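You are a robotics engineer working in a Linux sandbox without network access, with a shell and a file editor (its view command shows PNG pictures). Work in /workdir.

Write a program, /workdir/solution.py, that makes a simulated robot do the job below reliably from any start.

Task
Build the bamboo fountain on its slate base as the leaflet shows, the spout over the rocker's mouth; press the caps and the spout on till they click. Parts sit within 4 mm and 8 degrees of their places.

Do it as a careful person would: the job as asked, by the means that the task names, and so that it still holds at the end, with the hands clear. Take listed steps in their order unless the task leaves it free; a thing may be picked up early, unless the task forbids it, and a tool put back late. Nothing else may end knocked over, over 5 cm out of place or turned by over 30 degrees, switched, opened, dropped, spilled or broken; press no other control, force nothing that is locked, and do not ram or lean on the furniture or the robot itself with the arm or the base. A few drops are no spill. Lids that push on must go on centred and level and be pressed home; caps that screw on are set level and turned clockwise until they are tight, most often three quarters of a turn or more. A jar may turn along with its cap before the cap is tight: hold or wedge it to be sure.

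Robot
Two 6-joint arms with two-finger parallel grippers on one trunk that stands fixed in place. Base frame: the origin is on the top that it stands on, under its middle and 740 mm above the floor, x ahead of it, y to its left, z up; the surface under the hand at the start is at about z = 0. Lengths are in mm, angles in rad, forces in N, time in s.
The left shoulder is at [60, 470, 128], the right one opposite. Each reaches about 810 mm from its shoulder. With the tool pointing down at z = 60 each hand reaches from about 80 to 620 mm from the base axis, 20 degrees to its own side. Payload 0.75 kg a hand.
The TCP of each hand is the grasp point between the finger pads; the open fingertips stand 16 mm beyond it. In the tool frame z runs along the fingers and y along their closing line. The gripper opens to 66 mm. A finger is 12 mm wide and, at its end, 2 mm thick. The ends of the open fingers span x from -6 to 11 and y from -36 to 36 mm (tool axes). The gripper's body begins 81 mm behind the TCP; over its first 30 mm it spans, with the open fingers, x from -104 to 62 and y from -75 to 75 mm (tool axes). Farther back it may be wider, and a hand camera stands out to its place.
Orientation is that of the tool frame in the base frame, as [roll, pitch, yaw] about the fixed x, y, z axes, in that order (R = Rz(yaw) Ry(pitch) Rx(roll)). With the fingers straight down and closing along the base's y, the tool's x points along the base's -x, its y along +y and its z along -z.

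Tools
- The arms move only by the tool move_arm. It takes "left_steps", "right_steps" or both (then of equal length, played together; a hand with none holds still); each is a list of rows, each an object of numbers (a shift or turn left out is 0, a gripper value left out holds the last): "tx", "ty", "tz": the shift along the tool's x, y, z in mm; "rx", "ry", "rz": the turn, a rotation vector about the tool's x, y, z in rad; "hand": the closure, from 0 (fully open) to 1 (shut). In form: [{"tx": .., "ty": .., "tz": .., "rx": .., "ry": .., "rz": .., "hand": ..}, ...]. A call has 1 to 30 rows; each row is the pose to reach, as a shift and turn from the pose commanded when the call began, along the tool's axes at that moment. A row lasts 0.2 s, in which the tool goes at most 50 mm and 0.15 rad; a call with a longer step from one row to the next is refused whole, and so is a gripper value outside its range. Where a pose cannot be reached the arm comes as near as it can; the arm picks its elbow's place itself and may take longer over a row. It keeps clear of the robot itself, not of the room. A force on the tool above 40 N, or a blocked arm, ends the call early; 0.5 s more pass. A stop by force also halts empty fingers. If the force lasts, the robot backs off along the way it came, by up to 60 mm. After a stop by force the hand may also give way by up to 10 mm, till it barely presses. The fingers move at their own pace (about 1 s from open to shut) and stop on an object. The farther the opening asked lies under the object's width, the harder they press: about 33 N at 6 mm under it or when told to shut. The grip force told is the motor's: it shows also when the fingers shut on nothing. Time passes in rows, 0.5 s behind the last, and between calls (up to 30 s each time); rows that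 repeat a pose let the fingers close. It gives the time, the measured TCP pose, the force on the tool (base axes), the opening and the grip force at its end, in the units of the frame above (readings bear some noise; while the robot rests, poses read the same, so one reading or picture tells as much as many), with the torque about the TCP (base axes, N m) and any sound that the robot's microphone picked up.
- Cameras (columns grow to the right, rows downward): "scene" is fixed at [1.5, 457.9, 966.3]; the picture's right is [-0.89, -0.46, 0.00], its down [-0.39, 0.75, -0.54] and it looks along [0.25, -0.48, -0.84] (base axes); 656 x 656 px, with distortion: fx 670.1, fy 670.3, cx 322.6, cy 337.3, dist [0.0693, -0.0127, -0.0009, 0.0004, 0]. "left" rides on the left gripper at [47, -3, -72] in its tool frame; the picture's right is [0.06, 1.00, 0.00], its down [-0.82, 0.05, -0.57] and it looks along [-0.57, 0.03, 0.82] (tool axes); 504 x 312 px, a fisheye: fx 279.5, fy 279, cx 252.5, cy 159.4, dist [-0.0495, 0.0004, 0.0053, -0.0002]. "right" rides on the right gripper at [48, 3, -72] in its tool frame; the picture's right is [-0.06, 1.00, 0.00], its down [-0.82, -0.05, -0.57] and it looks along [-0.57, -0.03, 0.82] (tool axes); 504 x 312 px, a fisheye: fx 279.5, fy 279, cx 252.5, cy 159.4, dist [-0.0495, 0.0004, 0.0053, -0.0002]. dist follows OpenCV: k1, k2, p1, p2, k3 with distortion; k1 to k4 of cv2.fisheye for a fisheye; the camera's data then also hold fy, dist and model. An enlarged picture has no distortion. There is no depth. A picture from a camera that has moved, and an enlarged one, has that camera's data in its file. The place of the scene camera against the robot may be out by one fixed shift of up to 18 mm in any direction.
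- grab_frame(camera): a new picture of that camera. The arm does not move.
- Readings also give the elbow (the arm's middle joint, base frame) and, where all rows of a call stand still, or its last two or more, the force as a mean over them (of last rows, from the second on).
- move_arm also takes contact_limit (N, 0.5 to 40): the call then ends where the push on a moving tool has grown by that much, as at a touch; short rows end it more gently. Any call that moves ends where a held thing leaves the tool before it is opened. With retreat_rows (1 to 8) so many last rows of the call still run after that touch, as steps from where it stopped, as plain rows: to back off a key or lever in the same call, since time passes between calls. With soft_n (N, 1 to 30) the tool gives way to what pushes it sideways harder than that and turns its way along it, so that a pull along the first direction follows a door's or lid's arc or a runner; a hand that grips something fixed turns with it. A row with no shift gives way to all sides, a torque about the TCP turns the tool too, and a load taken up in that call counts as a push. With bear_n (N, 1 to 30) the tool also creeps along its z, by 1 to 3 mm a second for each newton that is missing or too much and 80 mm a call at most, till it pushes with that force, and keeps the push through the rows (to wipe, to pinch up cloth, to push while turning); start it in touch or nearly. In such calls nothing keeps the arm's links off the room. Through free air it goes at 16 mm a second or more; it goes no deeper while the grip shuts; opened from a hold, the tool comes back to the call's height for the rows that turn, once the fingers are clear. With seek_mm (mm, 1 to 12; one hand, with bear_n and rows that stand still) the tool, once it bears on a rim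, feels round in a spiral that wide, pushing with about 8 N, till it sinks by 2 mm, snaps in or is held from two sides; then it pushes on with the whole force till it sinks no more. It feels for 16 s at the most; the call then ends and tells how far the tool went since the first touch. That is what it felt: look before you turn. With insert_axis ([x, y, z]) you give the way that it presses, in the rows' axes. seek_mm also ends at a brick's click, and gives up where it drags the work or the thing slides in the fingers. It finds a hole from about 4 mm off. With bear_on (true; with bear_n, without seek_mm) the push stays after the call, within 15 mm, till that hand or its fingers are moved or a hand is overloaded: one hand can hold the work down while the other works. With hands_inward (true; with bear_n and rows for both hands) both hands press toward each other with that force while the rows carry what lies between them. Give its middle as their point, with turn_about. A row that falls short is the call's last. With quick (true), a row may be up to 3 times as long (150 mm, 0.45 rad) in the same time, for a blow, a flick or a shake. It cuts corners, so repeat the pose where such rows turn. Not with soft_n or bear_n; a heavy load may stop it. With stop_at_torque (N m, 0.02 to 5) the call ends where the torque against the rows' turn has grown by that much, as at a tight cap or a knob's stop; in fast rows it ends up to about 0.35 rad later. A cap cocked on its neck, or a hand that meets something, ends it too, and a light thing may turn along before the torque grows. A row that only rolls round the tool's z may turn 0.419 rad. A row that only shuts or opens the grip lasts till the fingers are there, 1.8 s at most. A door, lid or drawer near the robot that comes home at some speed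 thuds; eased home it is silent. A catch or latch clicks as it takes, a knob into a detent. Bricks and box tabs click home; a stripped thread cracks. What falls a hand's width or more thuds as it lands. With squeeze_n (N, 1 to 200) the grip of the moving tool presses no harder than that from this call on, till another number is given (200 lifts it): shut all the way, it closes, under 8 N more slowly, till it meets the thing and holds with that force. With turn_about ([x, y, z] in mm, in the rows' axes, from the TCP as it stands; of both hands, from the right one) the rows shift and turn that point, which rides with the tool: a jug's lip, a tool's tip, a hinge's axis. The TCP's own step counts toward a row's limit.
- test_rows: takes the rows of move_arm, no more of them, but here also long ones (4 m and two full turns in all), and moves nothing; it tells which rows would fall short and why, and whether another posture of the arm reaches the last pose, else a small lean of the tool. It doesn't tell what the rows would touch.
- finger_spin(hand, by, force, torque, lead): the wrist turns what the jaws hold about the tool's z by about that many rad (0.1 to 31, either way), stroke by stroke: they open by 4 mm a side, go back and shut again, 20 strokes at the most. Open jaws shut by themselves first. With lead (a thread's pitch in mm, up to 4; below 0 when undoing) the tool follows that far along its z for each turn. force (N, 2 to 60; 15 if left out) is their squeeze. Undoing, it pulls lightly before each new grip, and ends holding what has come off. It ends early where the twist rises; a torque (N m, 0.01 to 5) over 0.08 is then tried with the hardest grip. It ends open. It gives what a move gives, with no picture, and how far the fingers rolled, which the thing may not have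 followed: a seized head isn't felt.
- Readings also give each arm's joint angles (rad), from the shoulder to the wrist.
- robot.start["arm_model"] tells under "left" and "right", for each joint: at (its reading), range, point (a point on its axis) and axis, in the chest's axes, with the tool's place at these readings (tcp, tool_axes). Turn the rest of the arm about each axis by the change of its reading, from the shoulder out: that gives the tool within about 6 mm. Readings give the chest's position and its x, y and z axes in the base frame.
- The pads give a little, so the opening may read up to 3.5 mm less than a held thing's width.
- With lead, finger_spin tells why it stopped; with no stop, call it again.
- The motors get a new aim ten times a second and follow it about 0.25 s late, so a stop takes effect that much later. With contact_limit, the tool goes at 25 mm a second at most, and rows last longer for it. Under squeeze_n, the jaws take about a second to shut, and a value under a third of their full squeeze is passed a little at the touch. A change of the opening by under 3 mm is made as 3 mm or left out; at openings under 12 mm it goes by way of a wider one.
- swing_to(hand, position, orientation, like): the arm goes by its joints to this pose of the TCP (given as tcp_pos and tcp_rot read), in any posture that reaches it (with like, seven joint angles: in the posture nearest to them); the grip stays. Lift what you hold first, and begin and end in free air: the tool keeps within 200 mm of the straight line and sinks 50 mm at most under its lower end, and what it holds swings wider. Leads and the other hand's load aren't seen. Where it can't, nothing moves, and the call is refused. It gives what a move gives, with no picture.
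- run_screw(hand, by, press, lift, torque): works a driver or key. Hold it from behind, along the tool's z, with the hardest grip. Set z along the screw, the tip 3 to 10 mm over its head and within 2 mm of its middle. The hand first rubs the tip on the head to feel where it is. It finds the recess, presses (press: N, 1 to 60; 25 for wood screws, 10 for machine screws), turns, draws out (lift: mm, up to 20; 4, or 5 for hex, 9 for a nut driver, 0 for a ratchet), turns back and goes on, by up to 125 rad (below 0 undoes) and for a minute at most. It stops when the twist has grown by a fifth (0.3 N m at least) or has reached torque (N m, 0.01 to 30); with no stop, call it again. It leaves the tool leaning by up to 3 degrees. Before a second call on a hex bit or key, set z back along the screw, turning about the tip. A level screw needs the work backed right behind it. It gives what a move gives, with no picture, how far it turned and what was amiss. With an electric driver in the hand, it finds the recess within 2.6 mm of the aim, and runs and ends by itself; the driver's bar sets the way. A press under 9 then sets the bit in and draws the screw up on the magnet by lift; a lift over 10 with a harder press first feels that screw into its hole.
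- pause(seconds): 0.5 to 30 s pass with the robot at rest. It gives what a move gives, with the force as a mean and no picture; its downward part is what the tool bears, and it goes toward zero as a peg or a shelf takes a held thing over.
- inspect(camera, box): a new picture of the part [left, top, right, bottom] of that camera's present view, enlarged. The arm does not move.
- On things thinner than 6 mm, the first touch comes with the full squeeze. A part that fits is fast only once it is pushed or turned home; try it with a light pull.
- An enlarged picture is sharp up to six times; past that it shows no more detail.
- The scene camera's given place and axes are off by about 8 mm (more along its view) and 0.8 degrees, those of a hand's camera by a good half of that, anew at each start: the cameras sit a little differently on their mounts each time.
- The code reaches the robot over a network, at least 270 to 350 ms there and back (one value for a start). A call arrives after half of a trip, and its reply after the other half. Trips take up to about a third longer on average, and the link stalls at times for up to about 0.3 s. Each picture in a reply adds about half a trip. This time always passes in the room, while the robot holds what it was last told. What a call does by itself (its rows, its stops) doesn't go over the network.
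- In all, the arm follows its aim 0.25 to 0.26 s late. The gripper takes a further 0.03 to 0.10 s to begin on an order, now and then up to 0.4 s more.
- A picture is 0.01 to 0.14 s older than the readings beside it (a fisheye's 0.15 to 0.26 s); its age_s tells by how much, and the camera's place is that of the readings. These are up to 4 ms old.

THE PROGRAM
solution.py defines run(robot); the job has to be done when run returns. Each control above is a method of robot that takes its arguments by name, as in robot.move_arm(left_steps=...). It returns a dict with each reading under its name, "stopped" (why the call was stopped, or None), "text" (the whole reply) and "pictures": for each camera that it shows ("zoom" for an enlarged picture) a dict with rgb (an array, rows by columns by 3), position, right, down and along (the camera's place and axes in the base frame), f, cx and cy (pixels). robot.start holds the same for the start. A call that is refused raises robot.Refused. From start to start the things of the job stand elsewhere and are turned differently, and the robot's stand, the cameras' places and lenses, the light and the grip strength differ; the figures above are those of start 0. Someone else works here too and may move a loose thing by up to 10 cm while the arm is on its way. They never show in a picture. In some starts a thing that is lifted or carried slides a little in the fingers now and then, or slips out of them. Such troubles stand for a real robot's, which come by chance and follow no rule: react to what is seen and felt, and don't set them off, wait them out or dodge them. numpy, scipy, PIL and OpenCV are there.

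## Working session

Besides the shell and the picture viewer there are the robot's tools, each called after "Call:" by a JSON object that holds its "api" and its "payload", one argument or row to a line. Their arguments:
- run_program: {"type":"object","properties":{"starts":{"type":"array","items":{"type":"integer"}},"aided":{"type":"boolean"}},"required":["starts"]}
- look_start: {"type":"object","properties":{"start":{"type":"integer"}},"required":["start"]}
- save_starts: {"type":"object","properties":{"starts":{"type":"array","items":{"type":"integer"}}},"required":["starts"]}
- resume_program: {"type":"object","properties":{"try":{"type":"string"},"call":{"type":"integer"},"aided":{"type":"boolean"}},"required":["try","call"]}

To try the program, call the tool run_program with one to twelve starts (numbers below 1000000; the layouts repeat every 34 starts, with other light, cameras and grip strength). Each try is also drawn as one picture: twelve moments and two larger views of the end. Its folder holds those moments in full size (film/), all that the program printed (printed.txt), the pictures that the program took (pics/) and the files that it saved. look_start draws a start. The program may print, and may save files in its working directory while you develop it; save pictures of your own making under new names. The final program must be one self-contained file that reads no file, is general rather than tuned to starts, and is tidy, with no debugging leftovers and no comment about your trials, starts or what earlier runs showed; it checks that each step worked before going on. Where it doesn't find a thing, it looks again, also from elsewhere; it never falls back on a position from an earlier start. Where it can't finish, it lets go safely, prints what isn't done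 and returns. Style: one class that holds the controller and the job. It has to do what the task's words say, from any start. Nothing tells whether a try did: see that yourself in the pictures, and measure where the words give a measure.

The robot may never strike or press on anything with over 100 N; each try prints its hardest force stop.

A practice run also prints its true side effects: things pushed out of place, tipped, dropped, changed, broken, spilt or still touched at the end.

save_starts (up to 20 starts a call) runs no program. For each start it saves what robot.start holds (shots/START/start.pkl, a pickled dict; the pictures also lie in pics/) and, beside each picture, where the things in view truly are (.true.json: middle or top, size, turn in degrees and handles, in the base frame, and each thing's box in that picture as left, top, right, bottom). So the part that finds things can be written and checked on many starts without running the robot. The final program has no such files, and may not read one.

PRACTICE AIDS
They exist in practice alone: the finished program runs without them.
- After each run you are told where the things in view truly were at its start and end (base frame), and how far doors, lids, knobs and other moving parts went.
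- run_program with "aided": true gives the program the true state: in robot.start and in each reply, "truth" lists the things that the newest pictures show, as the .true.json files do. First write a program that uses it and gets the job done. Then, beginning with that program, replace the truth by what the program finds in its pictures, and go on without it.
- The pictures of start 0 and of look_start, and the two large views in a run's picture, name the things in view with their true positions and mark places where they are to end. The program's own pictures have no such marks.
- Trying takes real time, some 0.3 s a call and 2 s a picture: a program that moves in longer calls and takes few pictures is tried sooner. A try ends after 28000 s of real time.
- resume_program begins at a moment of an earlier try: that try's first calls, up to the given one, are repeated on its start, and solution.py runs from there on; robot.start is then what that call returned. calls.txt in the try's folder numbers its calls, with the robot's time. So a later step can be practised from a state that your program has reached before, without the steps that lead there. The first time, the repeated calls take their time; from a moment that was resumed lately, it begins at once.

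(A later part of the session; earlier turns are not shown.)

```bash
cd /workdir && cat src/e_arm.py && cat src/f_look.py
```

```text
# ---------------------------------------------------------------- the controller and the job

Setback = RuntimeError
ROW_KEYS = ("tx", "ty", "tz", "rx", "ry", "rz")
CRUISE_HEIGHT = 185  # mm; a hand and its load cross the table above this
STANDOFF = 70  # mm from which the fingers go in straight
CARRY_COST = 2.5
SEATED, CLICKED_ON = (3.5, 0.11), (6, 0.25)  # mm and rad by which a part in its place may seem to be off


class FountainBuilder:
    """Finds the parts, plans grips for them and builds the fountain, checking each step with the cameras."""

    def __init__(self, robot):
        self.robot = robot
        self.random = np.random.default_rng(1)
        self.lenses = robot.start["pictures"]
        self.clicked, self.presses = False, 0
        self.arms = [self.new_arm(side) for side in ("left", "right")]
        self.note(robot.start)
        for arm in self.arms:
            arm.command = arm.q.copy()
            arm.lens = inv(arm.read) @ camera_pose(self.lenses[arm.side])
        self.scene_fix = np.eye(4)
        self.balance = {}
        self.table_ends = np.array([-530.0, 530.0])
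        self.floor = 165
        self.base = None
        self.things, self.suspects = [], []
        self.steps = leaflet_steps()

    def new_arm(self, side):
        model = self.robot.start["arm_model"][side]
        way = np.sign(model["axis"][0][2])
        return Bag(side=side, shoulder=np.add(model["point"][1], self.robot.start["chest position"]),
                   signs=np.array([way, 1, 1, way, 1, way]), errors=np.zeros(len(ARM_ERRORS)), spread=spread_of(ARM_ERRORS),
                   sights=[], trim=np.eye(4), lead=np.zeros(6), adrift=True, held=None, grip=None, width=0)

    def other(self, arm):
        return self.arms[arm is self.arms[0]]

    # ------------------------------------------------------------ where the robot is

    def note(self, reply):
        for arm in self.arms:
            roll, pitch, yaw = reply[arm.side + "_tcp_rot"]
            arm.read = pose(reply[arm.side + "_tcp_pos"], rot(yaw * Z) @ rot(pitch * Y) @ rot(roll * X))
            arm.q = np.delete(reply[arm.side + "_joint angles"], 2) * arm.signs
            arm.opening, arm.force = reply[arm.side + "_opening"], reply[arm.side + "_force"]
        self.reply = reply  #dev
        return self.listen(reply)

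    def listen(self, reply):
        self.clicked |= any(word in reply["text"].partition("heard")[2] for word in ("snap", "click"))
        return reply

    def tool(self, arm, q=None):
        """The tool's true pose, as far as it is known."""
        return arm.trim @ true_tool(arm.shoulder, arm.q if q is None else q, arm.errors)

    def rough_postures(self, arm, tools):
        """Joint readings for many true tool poses, leaving the joints' flex aside."""
        return backward(np.zeros(3), inv(stand(arm.shoulder, arm.errors)) @ tools) - arm.errors[:6]

    def posture(self, arm, tool):
        """Joint readings at which the tool truly has this pose, or None."""
        q = bent = backward(np.zeros(3), inv(arm.trim @ stand(arm.shoulder, arm.errors)) @ tool)
        if np.isnan(bent).any():
            return None
        for _ in range(3):
            q = bent - bending(q, arm.errors)
        return q if within_limits(q, 0.04) else None

    def links(self, arm, q):
        frames, foot = chain(np.zeros(3), q + bending(q, arm.errors)), arm.trim @ stand(arm.shoulder, arm.errors)
        return foot @ frames.upper, foot @ frames.lower, foot @ frames.tool

    def arm_bodies(self, arm, q=None, opening=None):
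        upper, lower, tool = self.links(arm, arm.q if q is None else q)
        fingers = [(form, tool @ T, margin) for T in finger_poses(arm.opening if opening is None else opening)
                   for form, margin in ((FINGERTIP, 1.5), (FINGER_ROOT, 3))]
        return [(UPPER_LINK, upper, 8), (LOWER_LINK, lower, 8), (WRIST, tool, 6), (PALM, tool, 5)] + fingers

    def fixtures(self):
        feet = [apply(stand(arm.shoulder, arm.errors), np.zeros(3)) * [1, 1, 0] for arm in self.arms]
        return [(PLINTH, pose(foot), 3) for foot in feet] + [(MAST, pose(np.mean(feet, 0) - 60 * X), 8)]

    def standing(self, *without):
        """The things that rest somewhere, as obstacles."""
        left_out = [id(thing) for thing in without] + [id(arm.held) for arm in self.arms]
        return [(thing.kind.form, thing.T, 12 if thing.kind is LEAFLET else 0) for thing in self.things if id(thing) not in left_out]

    def obstacles(self, *without):
        """All that the arms must not touch; what lies beyond the table's ends counts as a wall."""
        walls = [(SLAB_OF_ROOM, pose(y * Y, rot(np.sign(y) * np.pi / 2 * X)), 0) for y in self.table_ends]
        return self.standing(*without) + self.fixtures() + walls + [(SLAB_OF_ROOM, pose(self.floor * Z), 0)]

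    def gap(self, arm, q, opening, obstacles, limit=12, laden=False):
        """Free room round an arm in a posture, up to a limit."""
        points, margins = hand_points(opening)
        read = chain(arm.shoulder, q)
        outlying = apply(read.tool, points[(np.hypot(points[:, 0], points[:, 1]) > 62) | (points[:, 2] > 10)])
        own = clearance(outlying, 0, [(UPPER_LINK, read.upper, 20), (LOWER_LINK, read.lower, 3),
                                      (KEEP_OUT, pose(arm.shoulder * [1, 1, 0]), 0)], 5)
        if own < 0:
            return own - 1
        upper, lower, tool = self.links(arm, q)
        points = [apply(tool, points), apply(upper, UPPER_BEADS[:, :3]), apply(lower, LOWER_BEADS[:, :3]), apply(tool, [-165 * Z])]
        margins = [margins, UPPER_BEADS[:, 3], LOWER_BEADS[:, 3], 45]
        if laden and arm.held:
            points.append(apply(tool @ arm.grip, arm.held.kind.skin))
            margins.append(np.ones(len(points[-1])))
        return clearance(np.vstack(points), np.hstack(margins), obstacles, limit)

    def plinth_room(self, arm, q, opening):
        points = apply(forward(arm.shoulder, q), hand_points(opening)[0])
        return clearance(points, 0, [(KEEP_OUT, pose(arm.shoulder * [1, 1, 0]), 0)], 20)

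    def allowed(self, arm, tool, opening):
        """Whether the controller lets the hand come as near to its own plinth as a grip at a tool pose asks."""
        for q in (self.posture(arm, way) for way in (tool, backed(tool, 40), raised(tool, 38))):
            if q is not None and self.plinth_room(arm, q, opening) < 20:
                tools = [forward(arm.shoulder, p) for p in np.linspace(arm.command, q, 9)[1:]]
                inward = unit((arm.shoulder - tools[-1][:3, 3]) * [1, 1, 0])
                wider = (arm.opening - opening) / 2 * abs(inward @ tools[-1][:3, 1])
                reply = self.robot.test_rows(**self.rows(arm, [*tools, pose((3 - wider) * inward) @ tools[-1]]))
                if str(len(tools) + 1) in reply["text"].partition("(")[0]:
                    return False
        return True

    # ------------------------------------------------------------ moving

    def rows(self, arm, tools, opening=None):
        undo = inv(forward(arm.shoulder, arm.command))
        hand = {} if opening is None else {"hand": float(np.clip(1 - opening / SPAN, 0, 1))}
        return {arm.side + "_steps": [dict(zip(ROW_KEYS, map(float, untwist(undo @ tool))), **hand) for tool in tools]}

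    def play(self, arm, commands, opening=None):
        """Sends commanded postures as rows."""
        commands = list(subdivided([arm.command, *commands], 40)[1:]) + [commands[-1]]
        for first in range(0, len(commands), 30):
            batch = commands[first:first + 30]
            was = np.r_[arm.command, arm.q]  #dev
            reply = self.note(self.robot.move_arm(**self.rows(arm, [forward(arm.shoulder, q) for q in batch], opening)))
            self.dev_move(arm, was, batch)  #dev
            arm.command = arm.q.copy() if reply["stopped"] else batch[-1]
            self.dev_reply(arm)  #dev
            fell_short = "out of reach" in reply["text"]
            arm.adrift |= fell_short or bool(reply["stopped"])
            if reply["stopped"]:
                raise Setback(f"the {arm.side} arm stopped: {reply['stopped']}")
            if fell_short:
                arm.command = self.command_for(arm, arm.q)
                if stride(arm.command, batch[-1]) > 20:
                    raise Setback(f"the {arm.side} arm fell short")

    def anchor(self, arm):
        """Makes a hand's commanded pose known exactly, by commanding it outright."""
        T = forward(arm.shoulder, arm.command)
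        angles = [np.arctan2(T[2, 1], T[2, 2]), -np.arcsin(T[2, 0]), np.arctan2(T[1, 0], T[0, 0])]
        arm.adrift = False
        self.note(self.robot.swing_to(hand=arm.side, position=T[:3, 3].tolist(), orientation=list(map(float, angles)),
                                      like=np.insert(arm.command * arm.signs, 2, 0).tolist()))

    def command_for(self, arm, q, heading=0):
        """The command under which the soft joints come to rest at q, each from the way that it is heading."""
        return q - SAG * weight_torques(q) + arm.lead + heading * STICTION

    def follow(self, arm, path, pace=34, opening=None, free=True):
        """Moves along a path of postures; in free air it also learns how far the joints trail."""
        before, heading, commands = arm.q, np.zeros(6), []
        for q in paced([arm.q, *path], pace):
            moving = np.abs(q - before) > 3e-4
            heading, before = np.where(moving, np.sign(q - before), heading), np.where(moving, q, before)
            commands.append(self.command_for(arm, q, heading))
        self.play(arm, commands, opening)
        if free and not arm.adrift:
            arm.lead = np.clip(arm.lead + 0.17 * np.clip(q - arm.q, -0.012, 0.012) * (heading != 0), -0.03, 0.03)

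    def line(self, arm, start, end, step=15):
        """Postures along a straight line between two tool poses, as far as the arm reaches."""
        change = untwist(inv(start) @ end)
        count = int(max(np.linalg.norm(change[:3]), 200 * np.linalg.norm(change[3:])) / step) + 1
        postures = (self.posture(arm, start @ twist(change * k / count)) for k in range(1, count + 1))
        path = list(itertools.takewhile(lambda q: q is not None, postures))
        return path, len(path) == count

    def slide(self, arm, tool, pace=20, opening=None, free=True):
        path, whole = self.line(arm, self.tool(arm), tool)
        if not whole:
            raise Setback(f"the {arm.side} arm cannot reach")
        self.follow(arm, path, pace, opening, free)

    def settle(self, arm, tool, point=PAD, tolerance=0.5):
        """Brings a point of the tool frame to its place; the light wrist joints make up the last bit."""
        goal = self.posture(arm, tool)
        if goal is None:
            raise Setback(f"the {arm.side} arm cannot reach")
        for _ in range(7):
            now = self.tool(arm)
            miss = apply(tool, point) - apply(now, point)
            self.dev_miss.append(np.round(miss, 1).tolist())  #dev
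            if np.linalg.norm(miss * [1, 1, 0.35]) < tolerance and np.linalg.norm(rotvec(inv(now) @ tool)) < 0.015:
                break
            step = goal - arm.q
            still = (np.abs(step) < 0.0025) & (np.arange(6) < 3)
            frames = chain(np.zeros(3), arm.q + arm.errors[:6])
            rates = np.hstack([np.cross(frames.axes, apply(frames.tool, point) - frames.pivots) * [1, 1, 0.3], 50 * frames.axes]).T
            step[3:] += np.linalg.lstsq(rates[:, 3:], rates @ (step * still), rcond=None)[0]
            self.follow(arm, [arm.q + step * ~still], 2 if arm.adrift else 34)

    def climb(self, arm, q, opening, obstacles):
        """Postures straight up from q till hand and load are above all that stands on the table."""
        tool = self.tool(arm, q)
        lowest = apply(tool, hand_points(opening)[0])[:, 2].min()
        if arm.held:
            lowest = min(lowest, apply(tool @ arm.grip, arm.held.kind.skin)[:, 2].min())
        if lowest > CRUISE_HEIGHT - 5:
            return [q]
        least = min(self.gap(arm, q, opening, obstacles, laden=True), 4) - 1
        path = self.line(arm, tool, raised(tool, CRUISE_HEIGHT - lowest), 25)[0]
        return [q, *itertools.takewhile(lambda p: self.gap(arm, p, opening, obstacles, laden=True) > least, path)]

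    def route(self, arm, goal, opening):
        """A free path of postures to a goal: up, across and down."""
        obstacles = self.obstacles() + [(form, T, 25) for form, T, _ in self.arm_bodies(self.other(arm))]
        up, down = (self.climb(arm, q, opening, obstacles) for q in (arm.q, goal))
        ends = [self.gap(arm, q, opening, obstacles, laden=True) for q in (up[-1], down[-1])]

        def free(path, least):
            postures = subdivided(path, 18)
            return within_limits(postures[1:], 0.1).all() and all(self.gap(arm, q, opening, obstacles, laden=True) > least
                                                                  for q in self.random.permutation(postures))

        if stride(arm.q, goal) < 70 and free([arm.q, goal], 6):
            return [goal]
        for attempt in range(400):
            count = min(attempt, 1 + attempt % 2)
            scatter = min(0.1 + attempt / 150, 0.7)
            vias = np.linspace(up[-1], down[-1], count + 2)[1:-1] + scatter * self.random.normal([0, -0.7, 0, 0, 0, 0], 1, (count, 6))
            vias = np.clip(vias, JOINT_LOW + 0.05, JOINT_HIGH - 0.05)
            if free([up[-1], *vias, down[-1]], min(*ends, 12 if attempt < 200 else 5) - 2):
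                return up[1:] + list(vias) + down[::-1]
        raise Setback(f"no free way for the {arm.side} arm")

    def travel(self, arm, goal, opening=None):
        if goal is None:
            raise Setback(f"the {arm.side} arm cannot reach")
        if arm.adrift:
            self.follow(arm, self.climb(arm, arm.q, arm.opening, self.obstacles()))
            self.anchor(arm)
        self.follow(arm, self.route(arm, goal, max(arm.opening, opening or 0)), opening=opening)

    def wake(self):
        """Lifts both hands."""
        for arm in self.arms:
            rise = max(280 - arm.read[2, 3], 1) / np.linalg.norm(arm.read[:2, 3] - arm.shoulder[:2])
            self.play(arm, [np.minimum(arm.q + [0, -rise, 0, 0, rise, 0], JOINT_HIGH)])
            self.anchor(arm)

    # ------------------------------------------------------------ looking

    def camera(self, arm, q=None):
        """True pose of a hand's camera, or with no arm of the scene camera."""
        if arm is None:
            return self.scene_fix @ camera_pose(self.lenses["scene"])
        return true_camera(self.tool(arm, q), arm.lens, arm.errors)

    def native_pixels(self, arm, points, q=None):
        """Pixels of points in a camera's plain picture, and which of them lie inside it."""
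        lens = self.lenses[arm.side if arm else "scene"]
        local = apply(inv(self.camera(arm, q)), points)
        off = np.hypot(local[:, 0], local[:, 1]) + 1e-9
        angle = np.arctan2(off, local[:, 2])
        radius = angle if arm else np.tan(np.minimum(angle, 0.95))
        pixels = lens["f"] * local[:, :2] * (radius * (1 + lens["dist"][0] * radius ** 2) / off)[:, None] + [lens["cx"], lens["cy"]]
        return pixels, ((pixels > 0) & (pixels < np.array(lens["rgb"].shape[1::-1]) - 1)).all(1)

    def robot_bodies(self):
        return self.fixtures() + [body for arm in self.arms for body in self.arm_bodies(arm)]

    def look(self, arm, points, border=15):
        """An enlarged view of some points and a border round them, or None if the camera faces away."""
        name = arm.side if arm else "scene"
        pixels, inside = self.native_pixels(arm, np.vstack([np.add(points, border * way) for way in (X, -X, Y, -Y, Z, -Z)]))
        if not inside.any():
            return None
        size = np.array(self.lenses[name]["rgb"].shape[1::-1])
        low, high = np.clip(pixels.min(0), 0, size), np.clip(pixels.max(0), 0, size)
        side = int(np.clip((high - low).max(), size[0] / 6, size[1]))
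        corner = np.clip((low + high - side) / 2, 0, size - side).astype(int)
        picture = self.listen(self.robot.inspect(camera=name, box=np.append(corner, corner + side).tolist()))["pictures"]["zoom"]
        lens = inv(arm.read) @ camera_pose(picture) if arm else camera_pose(picture)
        camera = true_camera(self.tool(arm), lens, arm.errors) if arm else self.scene_fix @ lens
        view = make_view(picture, camera, self.balance[name], self.robot_bodies())
        view.arm, view.lens, view.q = arm, lens, arm and arm.q
        view.number = self.dev_looks = self.dev_looks + 1  #dev
        return view

    def table_spots(self, step=40, ends=None):
        low, high = self.table_ends if ends is None else ends
        return block(np.arange(0, 761, step), np.arange(low + 10, high, step), [0])

    def learn_table(self):
        """Learns the table's colour in each camera, as the white balance, and how far the table runs."""
        spots = self.table_spots(10, (-900, 900))
        for arm in (None, *self.arms):
            name = arm.side if arm else "scene"
            pixels, inside = self.native_pixels(arm, spots)
            colours = lookup(tints(self.lenses[name]["rgb"]), pixels[inside][None])[0]
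            green = colours[(colours[:, 0] + colours[:, 1] < -0.15) & (colours[:, 0] < 0) & (colours[:, 2] > 4)]
            self.balance[name] = np.median(green, 0)
            if arm is None:
                table = spots[inside][np.linalg.norm((colours - self.balance[name]) * [1, 1, 0.08], axis=1) < 0.05]
                lanes, counts = np.unique(table[:, 1], return_counts=True)
                self.table_ends = np.array([min(lanes[counts > 8].min(), -530), max(lanes[counts > 8].max(), 530)])

    def viewpoints(self, arm, target, distances, elevations, count):
        """Postures, free of obstacles, from which a hand's camera faces a point."""
        azimuth, elevation = self.random.uniform(-np.pi, np.pi, 4000), self.random.uniform(*elevations, 4000)
        sight = -np.stack([np.cos(azimuth) * np.cos(elevation), np.sin(azimuth) * np.cos(elevation), np.sin(elevation)], 1)
        across = np.cross(sight, self.random.normal(size=sight.shape))
        across /= np.linalg.norm(across, axis=1, keepdims=True)
        tools = np.tile(np.eye(4), (len(sight), 1, 1))
        tools[:, :3, :3] = np.stack([np.cross(across, sight), across, sight], 2) @ rot(GAZE * Y)
        tools[:, :3, 3] = target - sight * self.random.uniform(*distances, (len(sight), 1)) - tools[:, :3, :3] @ CAMERA_SEAT
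        postures = self.rough_postures(arm, tools)
        obstacles, room = self.obstacles(), 12 if len(arm.sights) > 2 else 30
        easy = postures[(awkwardness(postures) < 0.6) & (tools[:, 2, 3] > CRUISE_HEIGHT)]
        return list(itertools.islice((q for q in easy if self.gap(arm, q, SPAN, obstacles, room) >= room), count))

    def watch(self, arm, points, busy=()):
        """Parks a hand where its camera sees some points, away from the other arm's coming postures
        and out of the scene camera's sight of them."""
        worker, target = self.other(arm), np.mean(points, 0)
        keep_off = [body for q in busy for body in self.arm_bodies(worker, q)]
        screens = self.standing() + (self.arm_bodies(worker, busy[-1]) if len(busy) else [])
        scene_eye = self.camera(None)[:3, 3]

        def cost(q):
            eye = self.camera(arm, q)[:3, 3]
            return (4 * hidden(points, scene_eye, self.arm_bodies(arm, q)).mean() + 3 * hidden(points, eye, screens).mean()
                    + 3 * (1 - self.native_pixels(arm, points, q)[1].mean()) + 3 * hidden(points, eye, self.arm_bodies(arm, q)).mean()
                    + abs(unit((eye - target)[:2]) @ unit((scene_eye - target)[:2])) + np.linalg.norm(eye - target) / 400
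                    + max(0, 330 - eye[1] * np.sign(arm.shoulder[1])) / 80 + (90 - self.gap(arm, q, SPAN, keep_off, 90)) / 6)

        far = np.linalg.norm(target - arm.shoulder)
        arm.trim = np.eye(4)
        choices = sorted(self.viewpoints(arm, target, (280, max(far, 550)), (0.2, 1.0), 60), key=cost)
        self.go_to_any(arm, [q for q in choices[:6] if cost(q) < cost(arm.q) - 0.7])

    def uncover(self, arm, points):
        """Parks a hand on its own side, where it hides the fewest of some points from the scene camera."""
        arm.trim, eye = np.eye(4), self.camera(None)[:3, 3]
        choices = self.viewpoints(arm, arm.shoulder * [0, 0.95, 0] + 300 * X, (300, 450), (0.9, 1.5), 25)
        self.go_to_any(arm, sorted(choices, key=lambda q: hidden(points, eye, self.arm_bodies(arm, q)).sum())[:6])

    def go_to_any(self, arm, postures):
        """Moves an empty hand to the first of some postures that it can get to."""
        for q in postures:
            if self.gap(arm, q, SPAN, self.arm_bodies(self.other(arm)), 40) >= 40:
                try:
                    self.travel(arm, q, SPAN)
                    return True
                except Setback as setback:
                    print(f"Setback: {setback}")
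                    self.dev("SETBACK (go_to_any)", setback)  #dev
        return False

    # ------------------------------------------------------------ calibration

    def find_base(self):
        """Finds the slate base with the scene camera, and corrects that camera's pose by it."""
        middle = block(range(220, 441, 55), range(-250, 251, 50), [SLAB])
        most_shown = 0
        for _ in range(5):
            for arm in self.arms:
                self.watch(arm, middle, [self.other(arm).q])
            view = self.look(None, middle, 120)
            guesses = [T for _, T in self.proposals([view], [BASE])[:2]]
            if guesses:
                close = self.look(None, apply(guesses[0], BASE.form.points), 45)
                results = [fit([(close, BASE.form, ())], lambda x, T=T: [(close.lens @ twist(x[:6]), T @ twist(x[6:]))],
                               spread_of([8, 8, 14], [0.014] * 3, [40, 40, 0.01, 1e-5, 1e-5, 0.2]), (30, 20, 12, 8, 4, 2, 2))
                           for T in guesses]
                best = max(results, key=lambda result: result.lines[0].match)
                (camera, T), line = best.poses[0], best.lines[0]
                self.dev_show("base", [close], best)  #dev
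                shown = filled(close, camera, BASE.form, T, ())[0] * (line.match > 0.75)
                if shown > most_shown:
                    most_shown, self.base, self.scene_fix = shown, Bag(kind=BASE, T=T, built=True), camera @ inv(close.lens)
                    middle = apply(T, block(range(-140, 141, 40), range(-80, 81, 40), [SLAB]))
            if most_shown > 0.85:
                break
            for arm in self.arms:
                self.uncover(arm, middle)
        if self.base is None:
            raise Setback("the slate base was not found")
        self.things.append(self.base)

    def follow_base(self):
        """Sees whether the base has been moved, and if so where to."""
        T = self.base.T
        for arm in self.arms:
            self.watch(arm, apply(T, oblong(240, 120, SLAB)), [self.other(arm).q])
        view = self.look(None, apply(T, BASE.form.points), 110)
        spread = spread_of([50, 50, 0.01, 1e-5, 1e-5, 0.2])
        for attempt in range(80):
            result = fit([(view, BASE.form, ())], lambda x: [(view.camera, T @ twist(x))], spread, (30, 20, 12, 8, 4, 2, 2)[4 * (not attempt):],
                         self.random.multivariate_normal(np.zeros(6), spread) * (attempt > 0))
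            if result.lines[0].match > 0.68:
                found = result.poses[0][1]
                self.dev("follow_base", attempt, result.lines[0].match, result.x)  #dev
                if alike(BASE, found, T, 2, 0.015):
                    break
                for thing in self.things:
                    if thing.built:
                        thing.T = found @ inv(T) @ thing.T
                return True
        return False

    def sight_base(self, arm):
        """Measures a hand camera's pose against the base, and refits the arm's errors to all such sights."""
        form, T = BASE.form, self.base.T
        view = self.look(arm, apply(T, form.points), 25 if len(arm.sights) > 2 else 100)
        rates = derivative(lambda e: true_camera(true_tool(arm.shoulder, view.q, e), view.lens, e), arm.errors, ARM_ERRORS)
        spread = rates @ arm.spread @ rates.T + spread_of([2] * 3, [0.006] * 3)
        pairs = [(view, form, self.standing(self.base))]

        def poses(x):
            return [(view.camera @ twist(x), T)]

        for attempt in range(12):
            start = self.random.multivariate_normal(np.zeros(6), spread) * (attempt > 0)
            result = fit(pairs, poses, spread, (50, 35, 20, 12, 8, 4, 2)[3 * (len(arm.sights) > 3):], start)
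            if result.lines[0].match > 0.7:
                break
        result = fit(pairs, poses, spread_of([100] * 3, [0.3] * 3), (3, 2, 2), result.x)
        self.dev_show("sight", [view], result)  #dev
        if result.lines[0].match > 0.7 and result.lines[0].shown > 0.4:
            weight = np.linalg.inv(result.spread + spread_of([0.4] * 3, [0.0012] * 3))
            arm.sights.append(Bag(q=view.q, lens=view.lens, camera=result.poses[0][0], weight=weight))
            self.refit_errors(arm)

    def refit_errors(self, arm):
        for _ in range(3):
            information = np.diag(ARM_ERRORS ** -2.0)
            pull = -information @ arm.errors
            for sight in arm.sights:
                def camera(errors):
                    return true_camera(true_tool(arm.shoulder, sight.q, errors), sight.lens, errors)

                rates, miss = derivative(camera, arm.errors, ARM_ERRORS), untwist(inv(camera(arm.errors)) @ sight.camera)
                sight.misfit = miss @ sight.weight @ miss
                weight = sight.weight / np.sqrt(1 + sight.misfit / 25)
                information += rates.T @ weight @ rates
                pull += rates.T @ weight @ miss
            arm.spread = np.linalg.inv(information)
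            arm.errors = arm.errors + arm.spread @ pull

    def calibrate(self, arm):
        """Learns an arm's errors by looking at the base from the postures that tell the most."""
        target = apply(self.base.T, SLAB * Z)
        choices = []
        for q in self.viewpoints(arm, target, (230, 520), (0.5, 1.55), 90):
            rates = derivative(lambda e: true_camera(true_tool(arm.shoulder, q, e), arm.lens, e), arm.errors, ARM_ERRORS)
            far = np.linalg.norm(self.camera(arm, q)[:3, 3] - target) / 300
            choices.append((q, rates / np.repeat([0.6 * far ** 2, 0.002 * far], 3)[:, None]))
        for _ in range(30):
            if len(arm.sights) >= 11 or not choices:
                break
            choices.sort(key=lambda choice: np.linalg.slogdet(np.eye(6) + choice[1] @ arm.spread @ choice[1].T)[1])
            if self.go_to_any(arm, [choices.pop()[0]]):
                self.sight_base(arm)
        self.dev("calibrated", arm.side, [round(s.misfit) for s in arm.sights], arm.errors)  #dev
```

```bash
cd /workdir && cat src/g_find.py src/y_dev.py src/z_run.py build.py
```

```text
    # ------------------------------------------------------------ finding things

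    def level_at(self, kind, spot, rest):
        """Height of what a thing would rest on at a spot; an upright cane there stands in a hole."""
        for thing in self.things:
            if (thing.kind is BASE or thing.kind is HOLDER) and (np.abs(apply(inv(thing.T), spot)) < thing.kind.form.half)[:2].all():
                return CANE_FOOT if is_cane(kind) and rest[2, 2] > 0.9 else SLAB
        return 0.0

    def on_table(self, spot):
        return spot is not None and -60 < spot[0] < 820 and self.table_ends[0] - 120 < spot[1] < self.table_ends[1] + 120

    def proposals(self, views, kinds):
        """Likely (kind, pose) pairs for the unexplained patches of colour in some views, the largest first."""
        found, tried = [], []
        for view, colour in itertools.product(views, sorted({kind.form.colour for kind in kinds})):
            for blob in blobs(view, colour, self.standing()):
                spot = on_level(view, blob.middle, 20)
                if not self.on_table(spot):
                    continue
                area = blob.area * (apply(inv(view.camera), spot)[2] / view.f) ** 2
                if any(view.arm is arm and colour == other and np.linalg.norm(spot - place) < 3 for arm, other, place in tried):
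                    continue
                tried.append((view.arm, colour, spot))
                covers = [cover for kind in kinds if kind.form.colour == colour and 0.3 < area / kind.form.volume ** (2 / 3) < 14
                          for cover in self.covers(view, blob, kind)]
                covers.sort(key=lambda cover: -cover[0])
                sorts = [(kind.name, round(T[2, 2])) for _, kind, T in covers]
                found += [cover for index, cover in enumerate(covers)
                          if cover[0] > 0.75 * covers[0][0] and sorts[:index].count(sorts[index]) < 2][:8]
        return [cover[1:] for cover in sorted(found, key=lambda cover: -cover[0])]

    def covers(self, view, blob, kind):
        """The best-covering poses of a kind over a blob, for each way that it can lie."""
        for rest in kind.rests + kind.tumbles:
            upright = abs(rest[2, 2]) > 0.99
            count = 24 if kind is SPOUT else 1 if upright and not kind.turns else 12
            height = apply(rest, kind.form.centre)[2]
            level = self.level_at(kind, on_level(view, blob.middle, height + SLAB / 2), rest)
            spot = on_level(view, blob.middle, height + level) - height * Z
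            area, share, T = max((best_cover(view, blob, kind.form, pose(spot) @ spin(k * np.pi / 12) @ rest) for k in range(count)),
                                 key=lambda cover: cover[0])
            if share > 0.25:
                yield area, kind, T
                if count == 12 and not (upright and kind.turns == 2):
                    yield area, kind, nudged(T, [0, 0, 0, 0, 0, np.pi], apply(T, kind.form.centre))

    def cane_guesses(self, views, kinds):
        """Canes in those holes of the holder and the base over which the views show bamboo."""
        feet = [thing.T @ pose([*hole, CANE_FOOT]) for thing in self.things
                for hole in (CANE_HOLES if thing.kind is BASE else HOLDER_HOLES if thing.kind is HOLDER else ())]
        canes = [kind for kind in kinds if is_cane(kind)]
        for T in feet if canes else ():
            shown, fill = np.array([filled(view, view.camera, CANES[-1].form, T, self.standing()) for view in views]).T
            if shown @ fill > 0.3 * shown.sum():
                yield from ((kind, T) for kind in canes)

    def examine(self, kind, T, views, itself=None, reaches=(9, 5, 3, 2), loose=False):
        """Fits a resting thing to views, and judges how well they bear it out."""
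        form, others = kind.form, self.standing(itself)
        middle = apply(T, form.centre)
        shares = [(filled(view, view.camera, form, T, others)[0], view) for view in views]
        shares = [(share * min(view.f / np.linalg.norm(view.camera[:3, 3] - middle), 1.3), view) for share, view in shares if share > 0.25]
        views = []
        for _, view in sorted(shares, key=lambda pair: -pair[0]):
            if len(views) < 4 and all(angle_between(view.camera[:3, 3] - middle, other.camera[:3, 3] - middle) > 0.2 for other in views):
                views.append(view)
        if not views:
            return Bag(kind=kind, T=T, fill=0, match=0, shown=0, worth=0, sure=False)
        spread = spread_of([12, 12, 12, 0.3, 0.3, 0.3] if loose else [12, 12, 1, 0.02, 0.02, 0.25], [1.2] * 3 * len(views))
        axis = T[:3, :3] @ kind.axis
        if kind is POST:
            spread[3:6, 3:6] += 0.1 * np.outer(axis, axis)
        elif is_cane(kind) or kind is SPOUT or kind is ROCKER:
            spread[3:6, 3:6] += 0.01 * np.eye(3)

        def poses(x):
            moved = nudged(T, x[:6], middle)
            return [(pose(shift) @ view.camera, moved) for view, shift in zip(views, x[6:].reshape(-1, 3))]

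        result = fit([(view, form, others) for view in views], poses, spread, reaches)
        shown, fill = np.array([filled(view, camera, form, moved, others)
                                for view, (camera, moved) in zip(views, result.poses)]).T
        fill = shown @ fill / (shown.sum() + 1e-9)
        match = np.average([line.match for line in result.lines], weights=[line.seen + 1e-9 for line in result.lines])
        likely = 0.72 if T[2, 2] < (-0.9 if kind.turns else 0.9) else 1
        return Bag(kind=kind, T=result.poses[0][1], fill=fill, match=match, shown=shown.sum(),
                   worth=likely * form.volume ** 0.5 * max(2 * fill - 1, 0.01) * match ** 2 * min(shown.sum(), 1.5) ** 0.3,
                   sure=convincing(match, fill) and shown.sum() > 0.45)

    def recognise(self, kinds, views, loose=False, wary=False):
        """Adds those of the wanted kinds that the views show to the known things; gives the kinds still missing."""
        missing = list(kinds)
        for _ in range(4):
            guesses = []
            wanted = list({kind.name: kind for kind in missing}.values())
            for kind, T in [*self.cane_guesses(views, wanted), *self.proposals(views, wanted)]:
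                if not any(kind is other and alike(kind, T, U, 7, 0.3) for other, U in guesses):
                    guesses.append((kind, T))
            findings = sorted((self.examine(kind, T, views, loose=loose) for kind, T in guesses), key=lambda finding: -finding.worth)
            self.dev_findings(findings)  #dev
            count = len(missing)
            for finding in findings:
                kind = finding.kind
                if not finding.sure or not any(kind is other for other in missing):
                    continue
                if wary and finding.match < 0.85 and finding.shown < 1.3:
                    continue
                if clearance(apply(finding.T, kind.form.filling), 0, [(form, T, 0) for form, T, _ in self.standing()], 1) < -4 \
                        and not self.in_hole(kind, finding.T):
                    continue
                if self.examine(kind, finding.T, views, reaches=(2,)).sure:
                    rivals = [self.examine(kind, finding.T @ twin, views, loose=loose) for twin in kind.twins]
                    self.dev("  rivals", finding.match, np.array([r.match for r in rivals]))  #dev
                    finding = max([finding, *(rival for rival in rivals if rival.match > finding.match + 0.03)], key=lambda found: found.worth)
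                    self.things.append(Bag(kind=kind, T=finding.T, built=False))
                    missing.pop([kind is other for other in missing].index(True))
                    self.dev_found(finding)  #dev
            if len(missing) in (0, count):
                break
        return missing

    def in_hole(self, kind, T):
        """Whether an upright thing overlaps nothing but the board that it is stuck in."""
        points = apply(T, kind.form.filling)
        points = points[points[:, 2] > SLAB]
        return T[2, 2] > 0.9 and len(points) > 50 and clearance(points, 0, self.standing(), 1) > -3

    def scene_views(self, spots):
        """Enlarged views of the scene camera that cover some spots on the table."""
        low, high = spots.min(0), spots.max(0)
        counts = np.maximum(np.ceil((high - low)[:2] / 390), 1)
        size = (high - low)[:2] / counts
        tiles = [block(low[0] + size[0] * np.array([i, i + 0.5, i + 1]), low[1] + size[1] * np.array([j, j + 0.5, j + 1]), (0, 70))
                 for i in range(int(counts[0])) for j in range(int(counts[1]))]
        return [view for view in (self.look(None, tile, 25) for tile in tiles) if view]

    def hand_views(self, spots, most, covered):
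        """Views of the hand cameras from above that show as many of some spots as they can.

        The hands then park where the scene camera sees the spots that have been covered so far."""
        views, unseen = [], np.ones(len(spots), bool)
        for arm in self.arms:
            own = spots[:, 1] * np.sign(arm.shoulder[1]) > -40
            for _ in range(most):
                wanted = spots[unseen & own] + (SLAB + 3) * Z
                if len(wanted) < 0.03 * len(spots) + 1:
                    break
                screens = self.standing() + self.fixtures()

                def gain(q):
                    camera = self.camera(arm, q)
                    local = apply(inv(camera), wanted)
                    inside = (np.abs(local[:, :2]).max(1) < 0.62 * local[:, 2]) & (local[:, 2] < 520)
                    return (~hidden(wanted[inside], camera[:3, 3], screens + self.arm_bodies(arm, q, SPAN))).sum()

                arm.trim = np.eye(4)
                choices = sorted((q for target in self.random.choice(wanted, 8)
                                  for q in self.viewpoints(arm, target, (300, 430), (0.8, 1.55), 5)), key=gain)[::-1]
                if not choices or gain(choices[0]) < 0.015 * len(spots) or not self.go_to_any(arm, choices[:5]):
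                    break
                views.append(self.look(arm, apply(self.camera(arm), oblong(300, 300, 200))))
                inner = Bag(**dict(vars(views[-1]), f=1.15 * views[-1].f))
                unseen &= ~visible(inner, views[-1].camera, spots + (SLAB + 3) * Z, screens)[1]
            self.uncover(arm, covered)
        return views

    def holder_views(self):
        """Views from both sides of the holder, whose canes may hide each other."""
        views = []
        for holder in [thing for thing in self.things if thing.kind is HOLDER]:
            target = apply(holder.T, 50 * Z)
            arm = min(self.arms, key=lambda arm: np.linalg.norm(arm.shoulder - target))
            choices = self.viewpoints(arm, target, (260, 380), (0.6, 1.1), 40)
            choices.sort(key=lambda q: self.tool(arm, q)[:3, 3] @ holder.T[:3, 1])
            for side in (choices[:5], choices[:-6:-1]):
                if self.go_to_any(arm, side):
                    views.append(self.look(arm, target[None], 130))
        return [view for view in views if view]

    def search(self, kinds, near=None):
        """Looks for things, first round where they were last known to be, then all over the table.

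        In the first round they must show well; in the last they need not lie flat. Gives the kinds that were not found."""
        spots = self.table_spots()
        areas = [spots] * 3 if near is None else [spots[np.linalg.norm((spots - near)[:, :2], axis=1) < 170]] * 2 + [spots] * 2
        views = [] if near is None else self.close_views(near[None], 110)
        for number, area in enumerate(areas, 1):
            if kinds and len(area):
                covered = area
                for view in views:
                    covered = covered if view.arm else covered[~visible(view, view.camera, covered, ())[1]]
                views = views[-20:] + self.hand_views(area, 6 if len(area) > 100 else 2, covered) + self.scene_views(area)
                if kinds[0] is HOLDER and not self.recognise(kinds[:1], views):
                    kinds, views = kinds[1:], views + self.holder_views()
                self.dev_dump(kinds, views)  #dev
                kinds = self.recognise(kinds, views, number == len(areas), number == 1)
        return kinds

    def survey(self):
        self.learn_table()
        self.wake()
        self.find_base()
        self.find_leaflet()
        for arm in self.arms:
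            self.calibrate(arm)
            if self.follow_base() or len(arm.sights) < 5:
                arm.sights, arm.errors, arm.spread = [], 0 * arm.errors, spread_of(ARM_ERRORS)
                self.calibrate(arm)
            if len(arm.sights) < 5:
                raise Setback(f"the {arm.side} hand's camera does not find the base")
        self.search([HOLDER] + [step.kind for step in self.steps])
        self.floor = 0

    def find_leaflet(self):
        """Finds the leaflet's board, which stands behind the base, so that the arms keep clear of it."""
        view = self.look(None, block((450, 850), (-450, 0, 450), (0, 280)) + self.base.T[1, 3] * Y, 0)
        results = [fit([(view, LEAFLET.form, ())], lambda x, T=T: [(view.camera, T @ twist(x))],
                       spread_of([60, 60, 1, 0.003, 0.003, 0.2]), (60, 40, 25, 15, 8, 5))
                   for T in (pose(self.base.T[:3, 3] + [x, y, 0]) for x in (200, 270) for y in (-150, -75, 0, 75, 150))]
        best = max(results, key=lambda result: result.lines[0].match * result.lines[0].seen)
        self.dev_show("leaflet", [view], best)  #dev
        if best.lines[0].match > 0.25:
            self.things.append(Bag(kind=LEAFLET, T=best.poses[0][1], built=False))

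    #dev-begin
    dev_miss = []
    dev_count = 0
    dev_looks = 0

    def dev_views(self, views):
        forms = [PLINTH, MAST, UPPER_LINK, LOWER_LINK, WRIST, PALM, FINGERTIP, FINGER_ROOT]
        return [dict(number=v.number, f=v.f, cx=v.centre[0] + .35, cy=v.centre[1] + .35, camera=v.camera, balance=v.balance, arm=v.arm,
                     robot=[([f is g for g in forms].index(True), v.camera @ T, m) for f, T, m in v.robot]) for v in views]

    def dev_fit(self, views, without, worker):
        import pickle, sys
        f = sys._getframe(2)
        arms = [(a.held, a.sights) for a in self.arms]
        held = [bool(a.held) for a in self.arms]
        for a in self.arms: a.held, a.sights = None, [0] * 11
        pickle.dump(dict(n=self.dev_count + 1, state=self.dev_state(), views=self.dev_views(views), who=f.f_code.co_name, held=held, T=f.f_locals.get("T"), seated=f.f_locals.get("seated"),
                         part=[t is without for t in self.things].index(True), worker=worker), open("fits.pkl", "ab"))
        for a, (h, s) in zip(self.arms, arms): a.held, a.sights = h, s

    def dev(self, *a):
        import time
        np.set_printoptions(precision=3, suppress=True, linewidth=220)
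        print("[%6.1f c%4.0f]" % (self.reply["time_s"], time.process_time()), *[round(float(k), 2) if isinstance(k, (float, np.floating)) else k for k in a],
              file=open("log.txt", "a"))

    def dev_move(self, arm, was, batch):
        import sys
        f, names = sys._getframe(2), []
        while f and len(names) < 3:
            names.append(f.f_code.co_name)
            f = f.f_back
        print(self.reply["time_s"], arm.side, "/".join(names), len(batch), int(bool(arm.held)), *np.round(np.r_[was, batch[-1], arm.q, arm.lead.ravel(), backward(arm.shoulder, arm.read)], 5), *self.reply[arm.side + "_force"], arm.opening, file=open("moves.txt", "a"))

    def dev_reply(self, arm):
        extra = [l for l in self.reply["text"].split("\n") if not l.startswith(("time_s", "left_", "right_", "left joints allow", "right joints allow", "chest", "stops so far", "hardest press"))]
        if extra or self.reply["stopped"]:
            self.dev("   reply:", arm.side, self.reply["stopped"], extra, arm.q)

    def dev_show(self, name, views, result, pairs=None):
        self.dev_count += 1
        ims = []
        for k, view in enumerate(views):
            im = view.rgb.copy()
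            for l in ([result.lines[k]] if pairs is None else [l for l, p in zip(result.lines, pairs) if p[0] is view]):
                if len(l.at):
                    ok = ((abs(l.offset) < np.maximum(1.2, .6 * l.zoom)[:, None]) * l.strength).max(1) > .1
                    u = (l.pixels + .5).astype(int)
                    im[u[:, 1], u[:, 0]] = np.where(ok[:, None], [0, 255, 255], [255, 0, 0])
            ims.append(cv2.copyMakeBorder(im, 0, 656 - len(im), 0, 0, 0))
        cv2.imwrite("v%03d_%s.jpg" % (self.dev_count, name.replace(" ", "_")), np.hstack(ims)[:, :, ::-1], [cv2.IMWRITE_JPEG_QUALITY, 92, cv2.IMWRITE_JPEG_SAMPLING_FACTOR, cv2.IMWRITE_JPEG_SAMPLING_FACTOR_444])
        self.dev("  v%03d" % self.dev_count, name, " ".join("%.2f/%d" % (l.match, l.seen) for l in result.lines[:4]), "strain", result.strain)

    def dev_findings(self, findings):
        self.dev("  findings", len(findings))
        self.last_findings = findings

    def dev_found(self, f):
        self.dev("found", f.kind.name, np.round(apply(f.T, f.kind.form.centre), 1), "z", np.round(f.T[:3, 2], 2), "fill", f.fill, "match", f.match, "shown", f.shown)

    def dev_state(self):
        import copy
        return {k: v for k, v in vars(self).items() if k not in ("robot", "things", "base", "last_findings", "reply", "steps", "suspects", "lenses")}, \
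            [dict(vars(t), kind=t.kind.name) for t in self.things]

    def dev_dump(self, kinds, views):
        import pickle, resource
        self.dev_count += 1
        self.dev("search", self.dev_count, len(views), "views; MB", resource.getrusage(0).ru_maxrss // 1000)
        pickle.dump((self.dev_state(), [k.name for k in kinds], self.dev_views(views)), open("search%03d.pkl" % self.dev_count, "wb"))
    #dev-end


def run(robot):
    FountainBuilder(robot).build()
import glob,sys,re
s=''.join(open(f).read() for f in sorted(glob.glob('/workdir/src/*.py')))
if 'final' in sys.argv:
    s=re.sub(r'\n *#dev-begin.*?#dev-end\n','',s,flags=re.S)
    s=''.join(l for l in s.splitlines(True) if not l.rstrip().endswith('#dev'))
compile(s,'solution.py','exec'); open('/workdir/solution.py','w').write(s); print(len(s.splitlines()),'lines')
```

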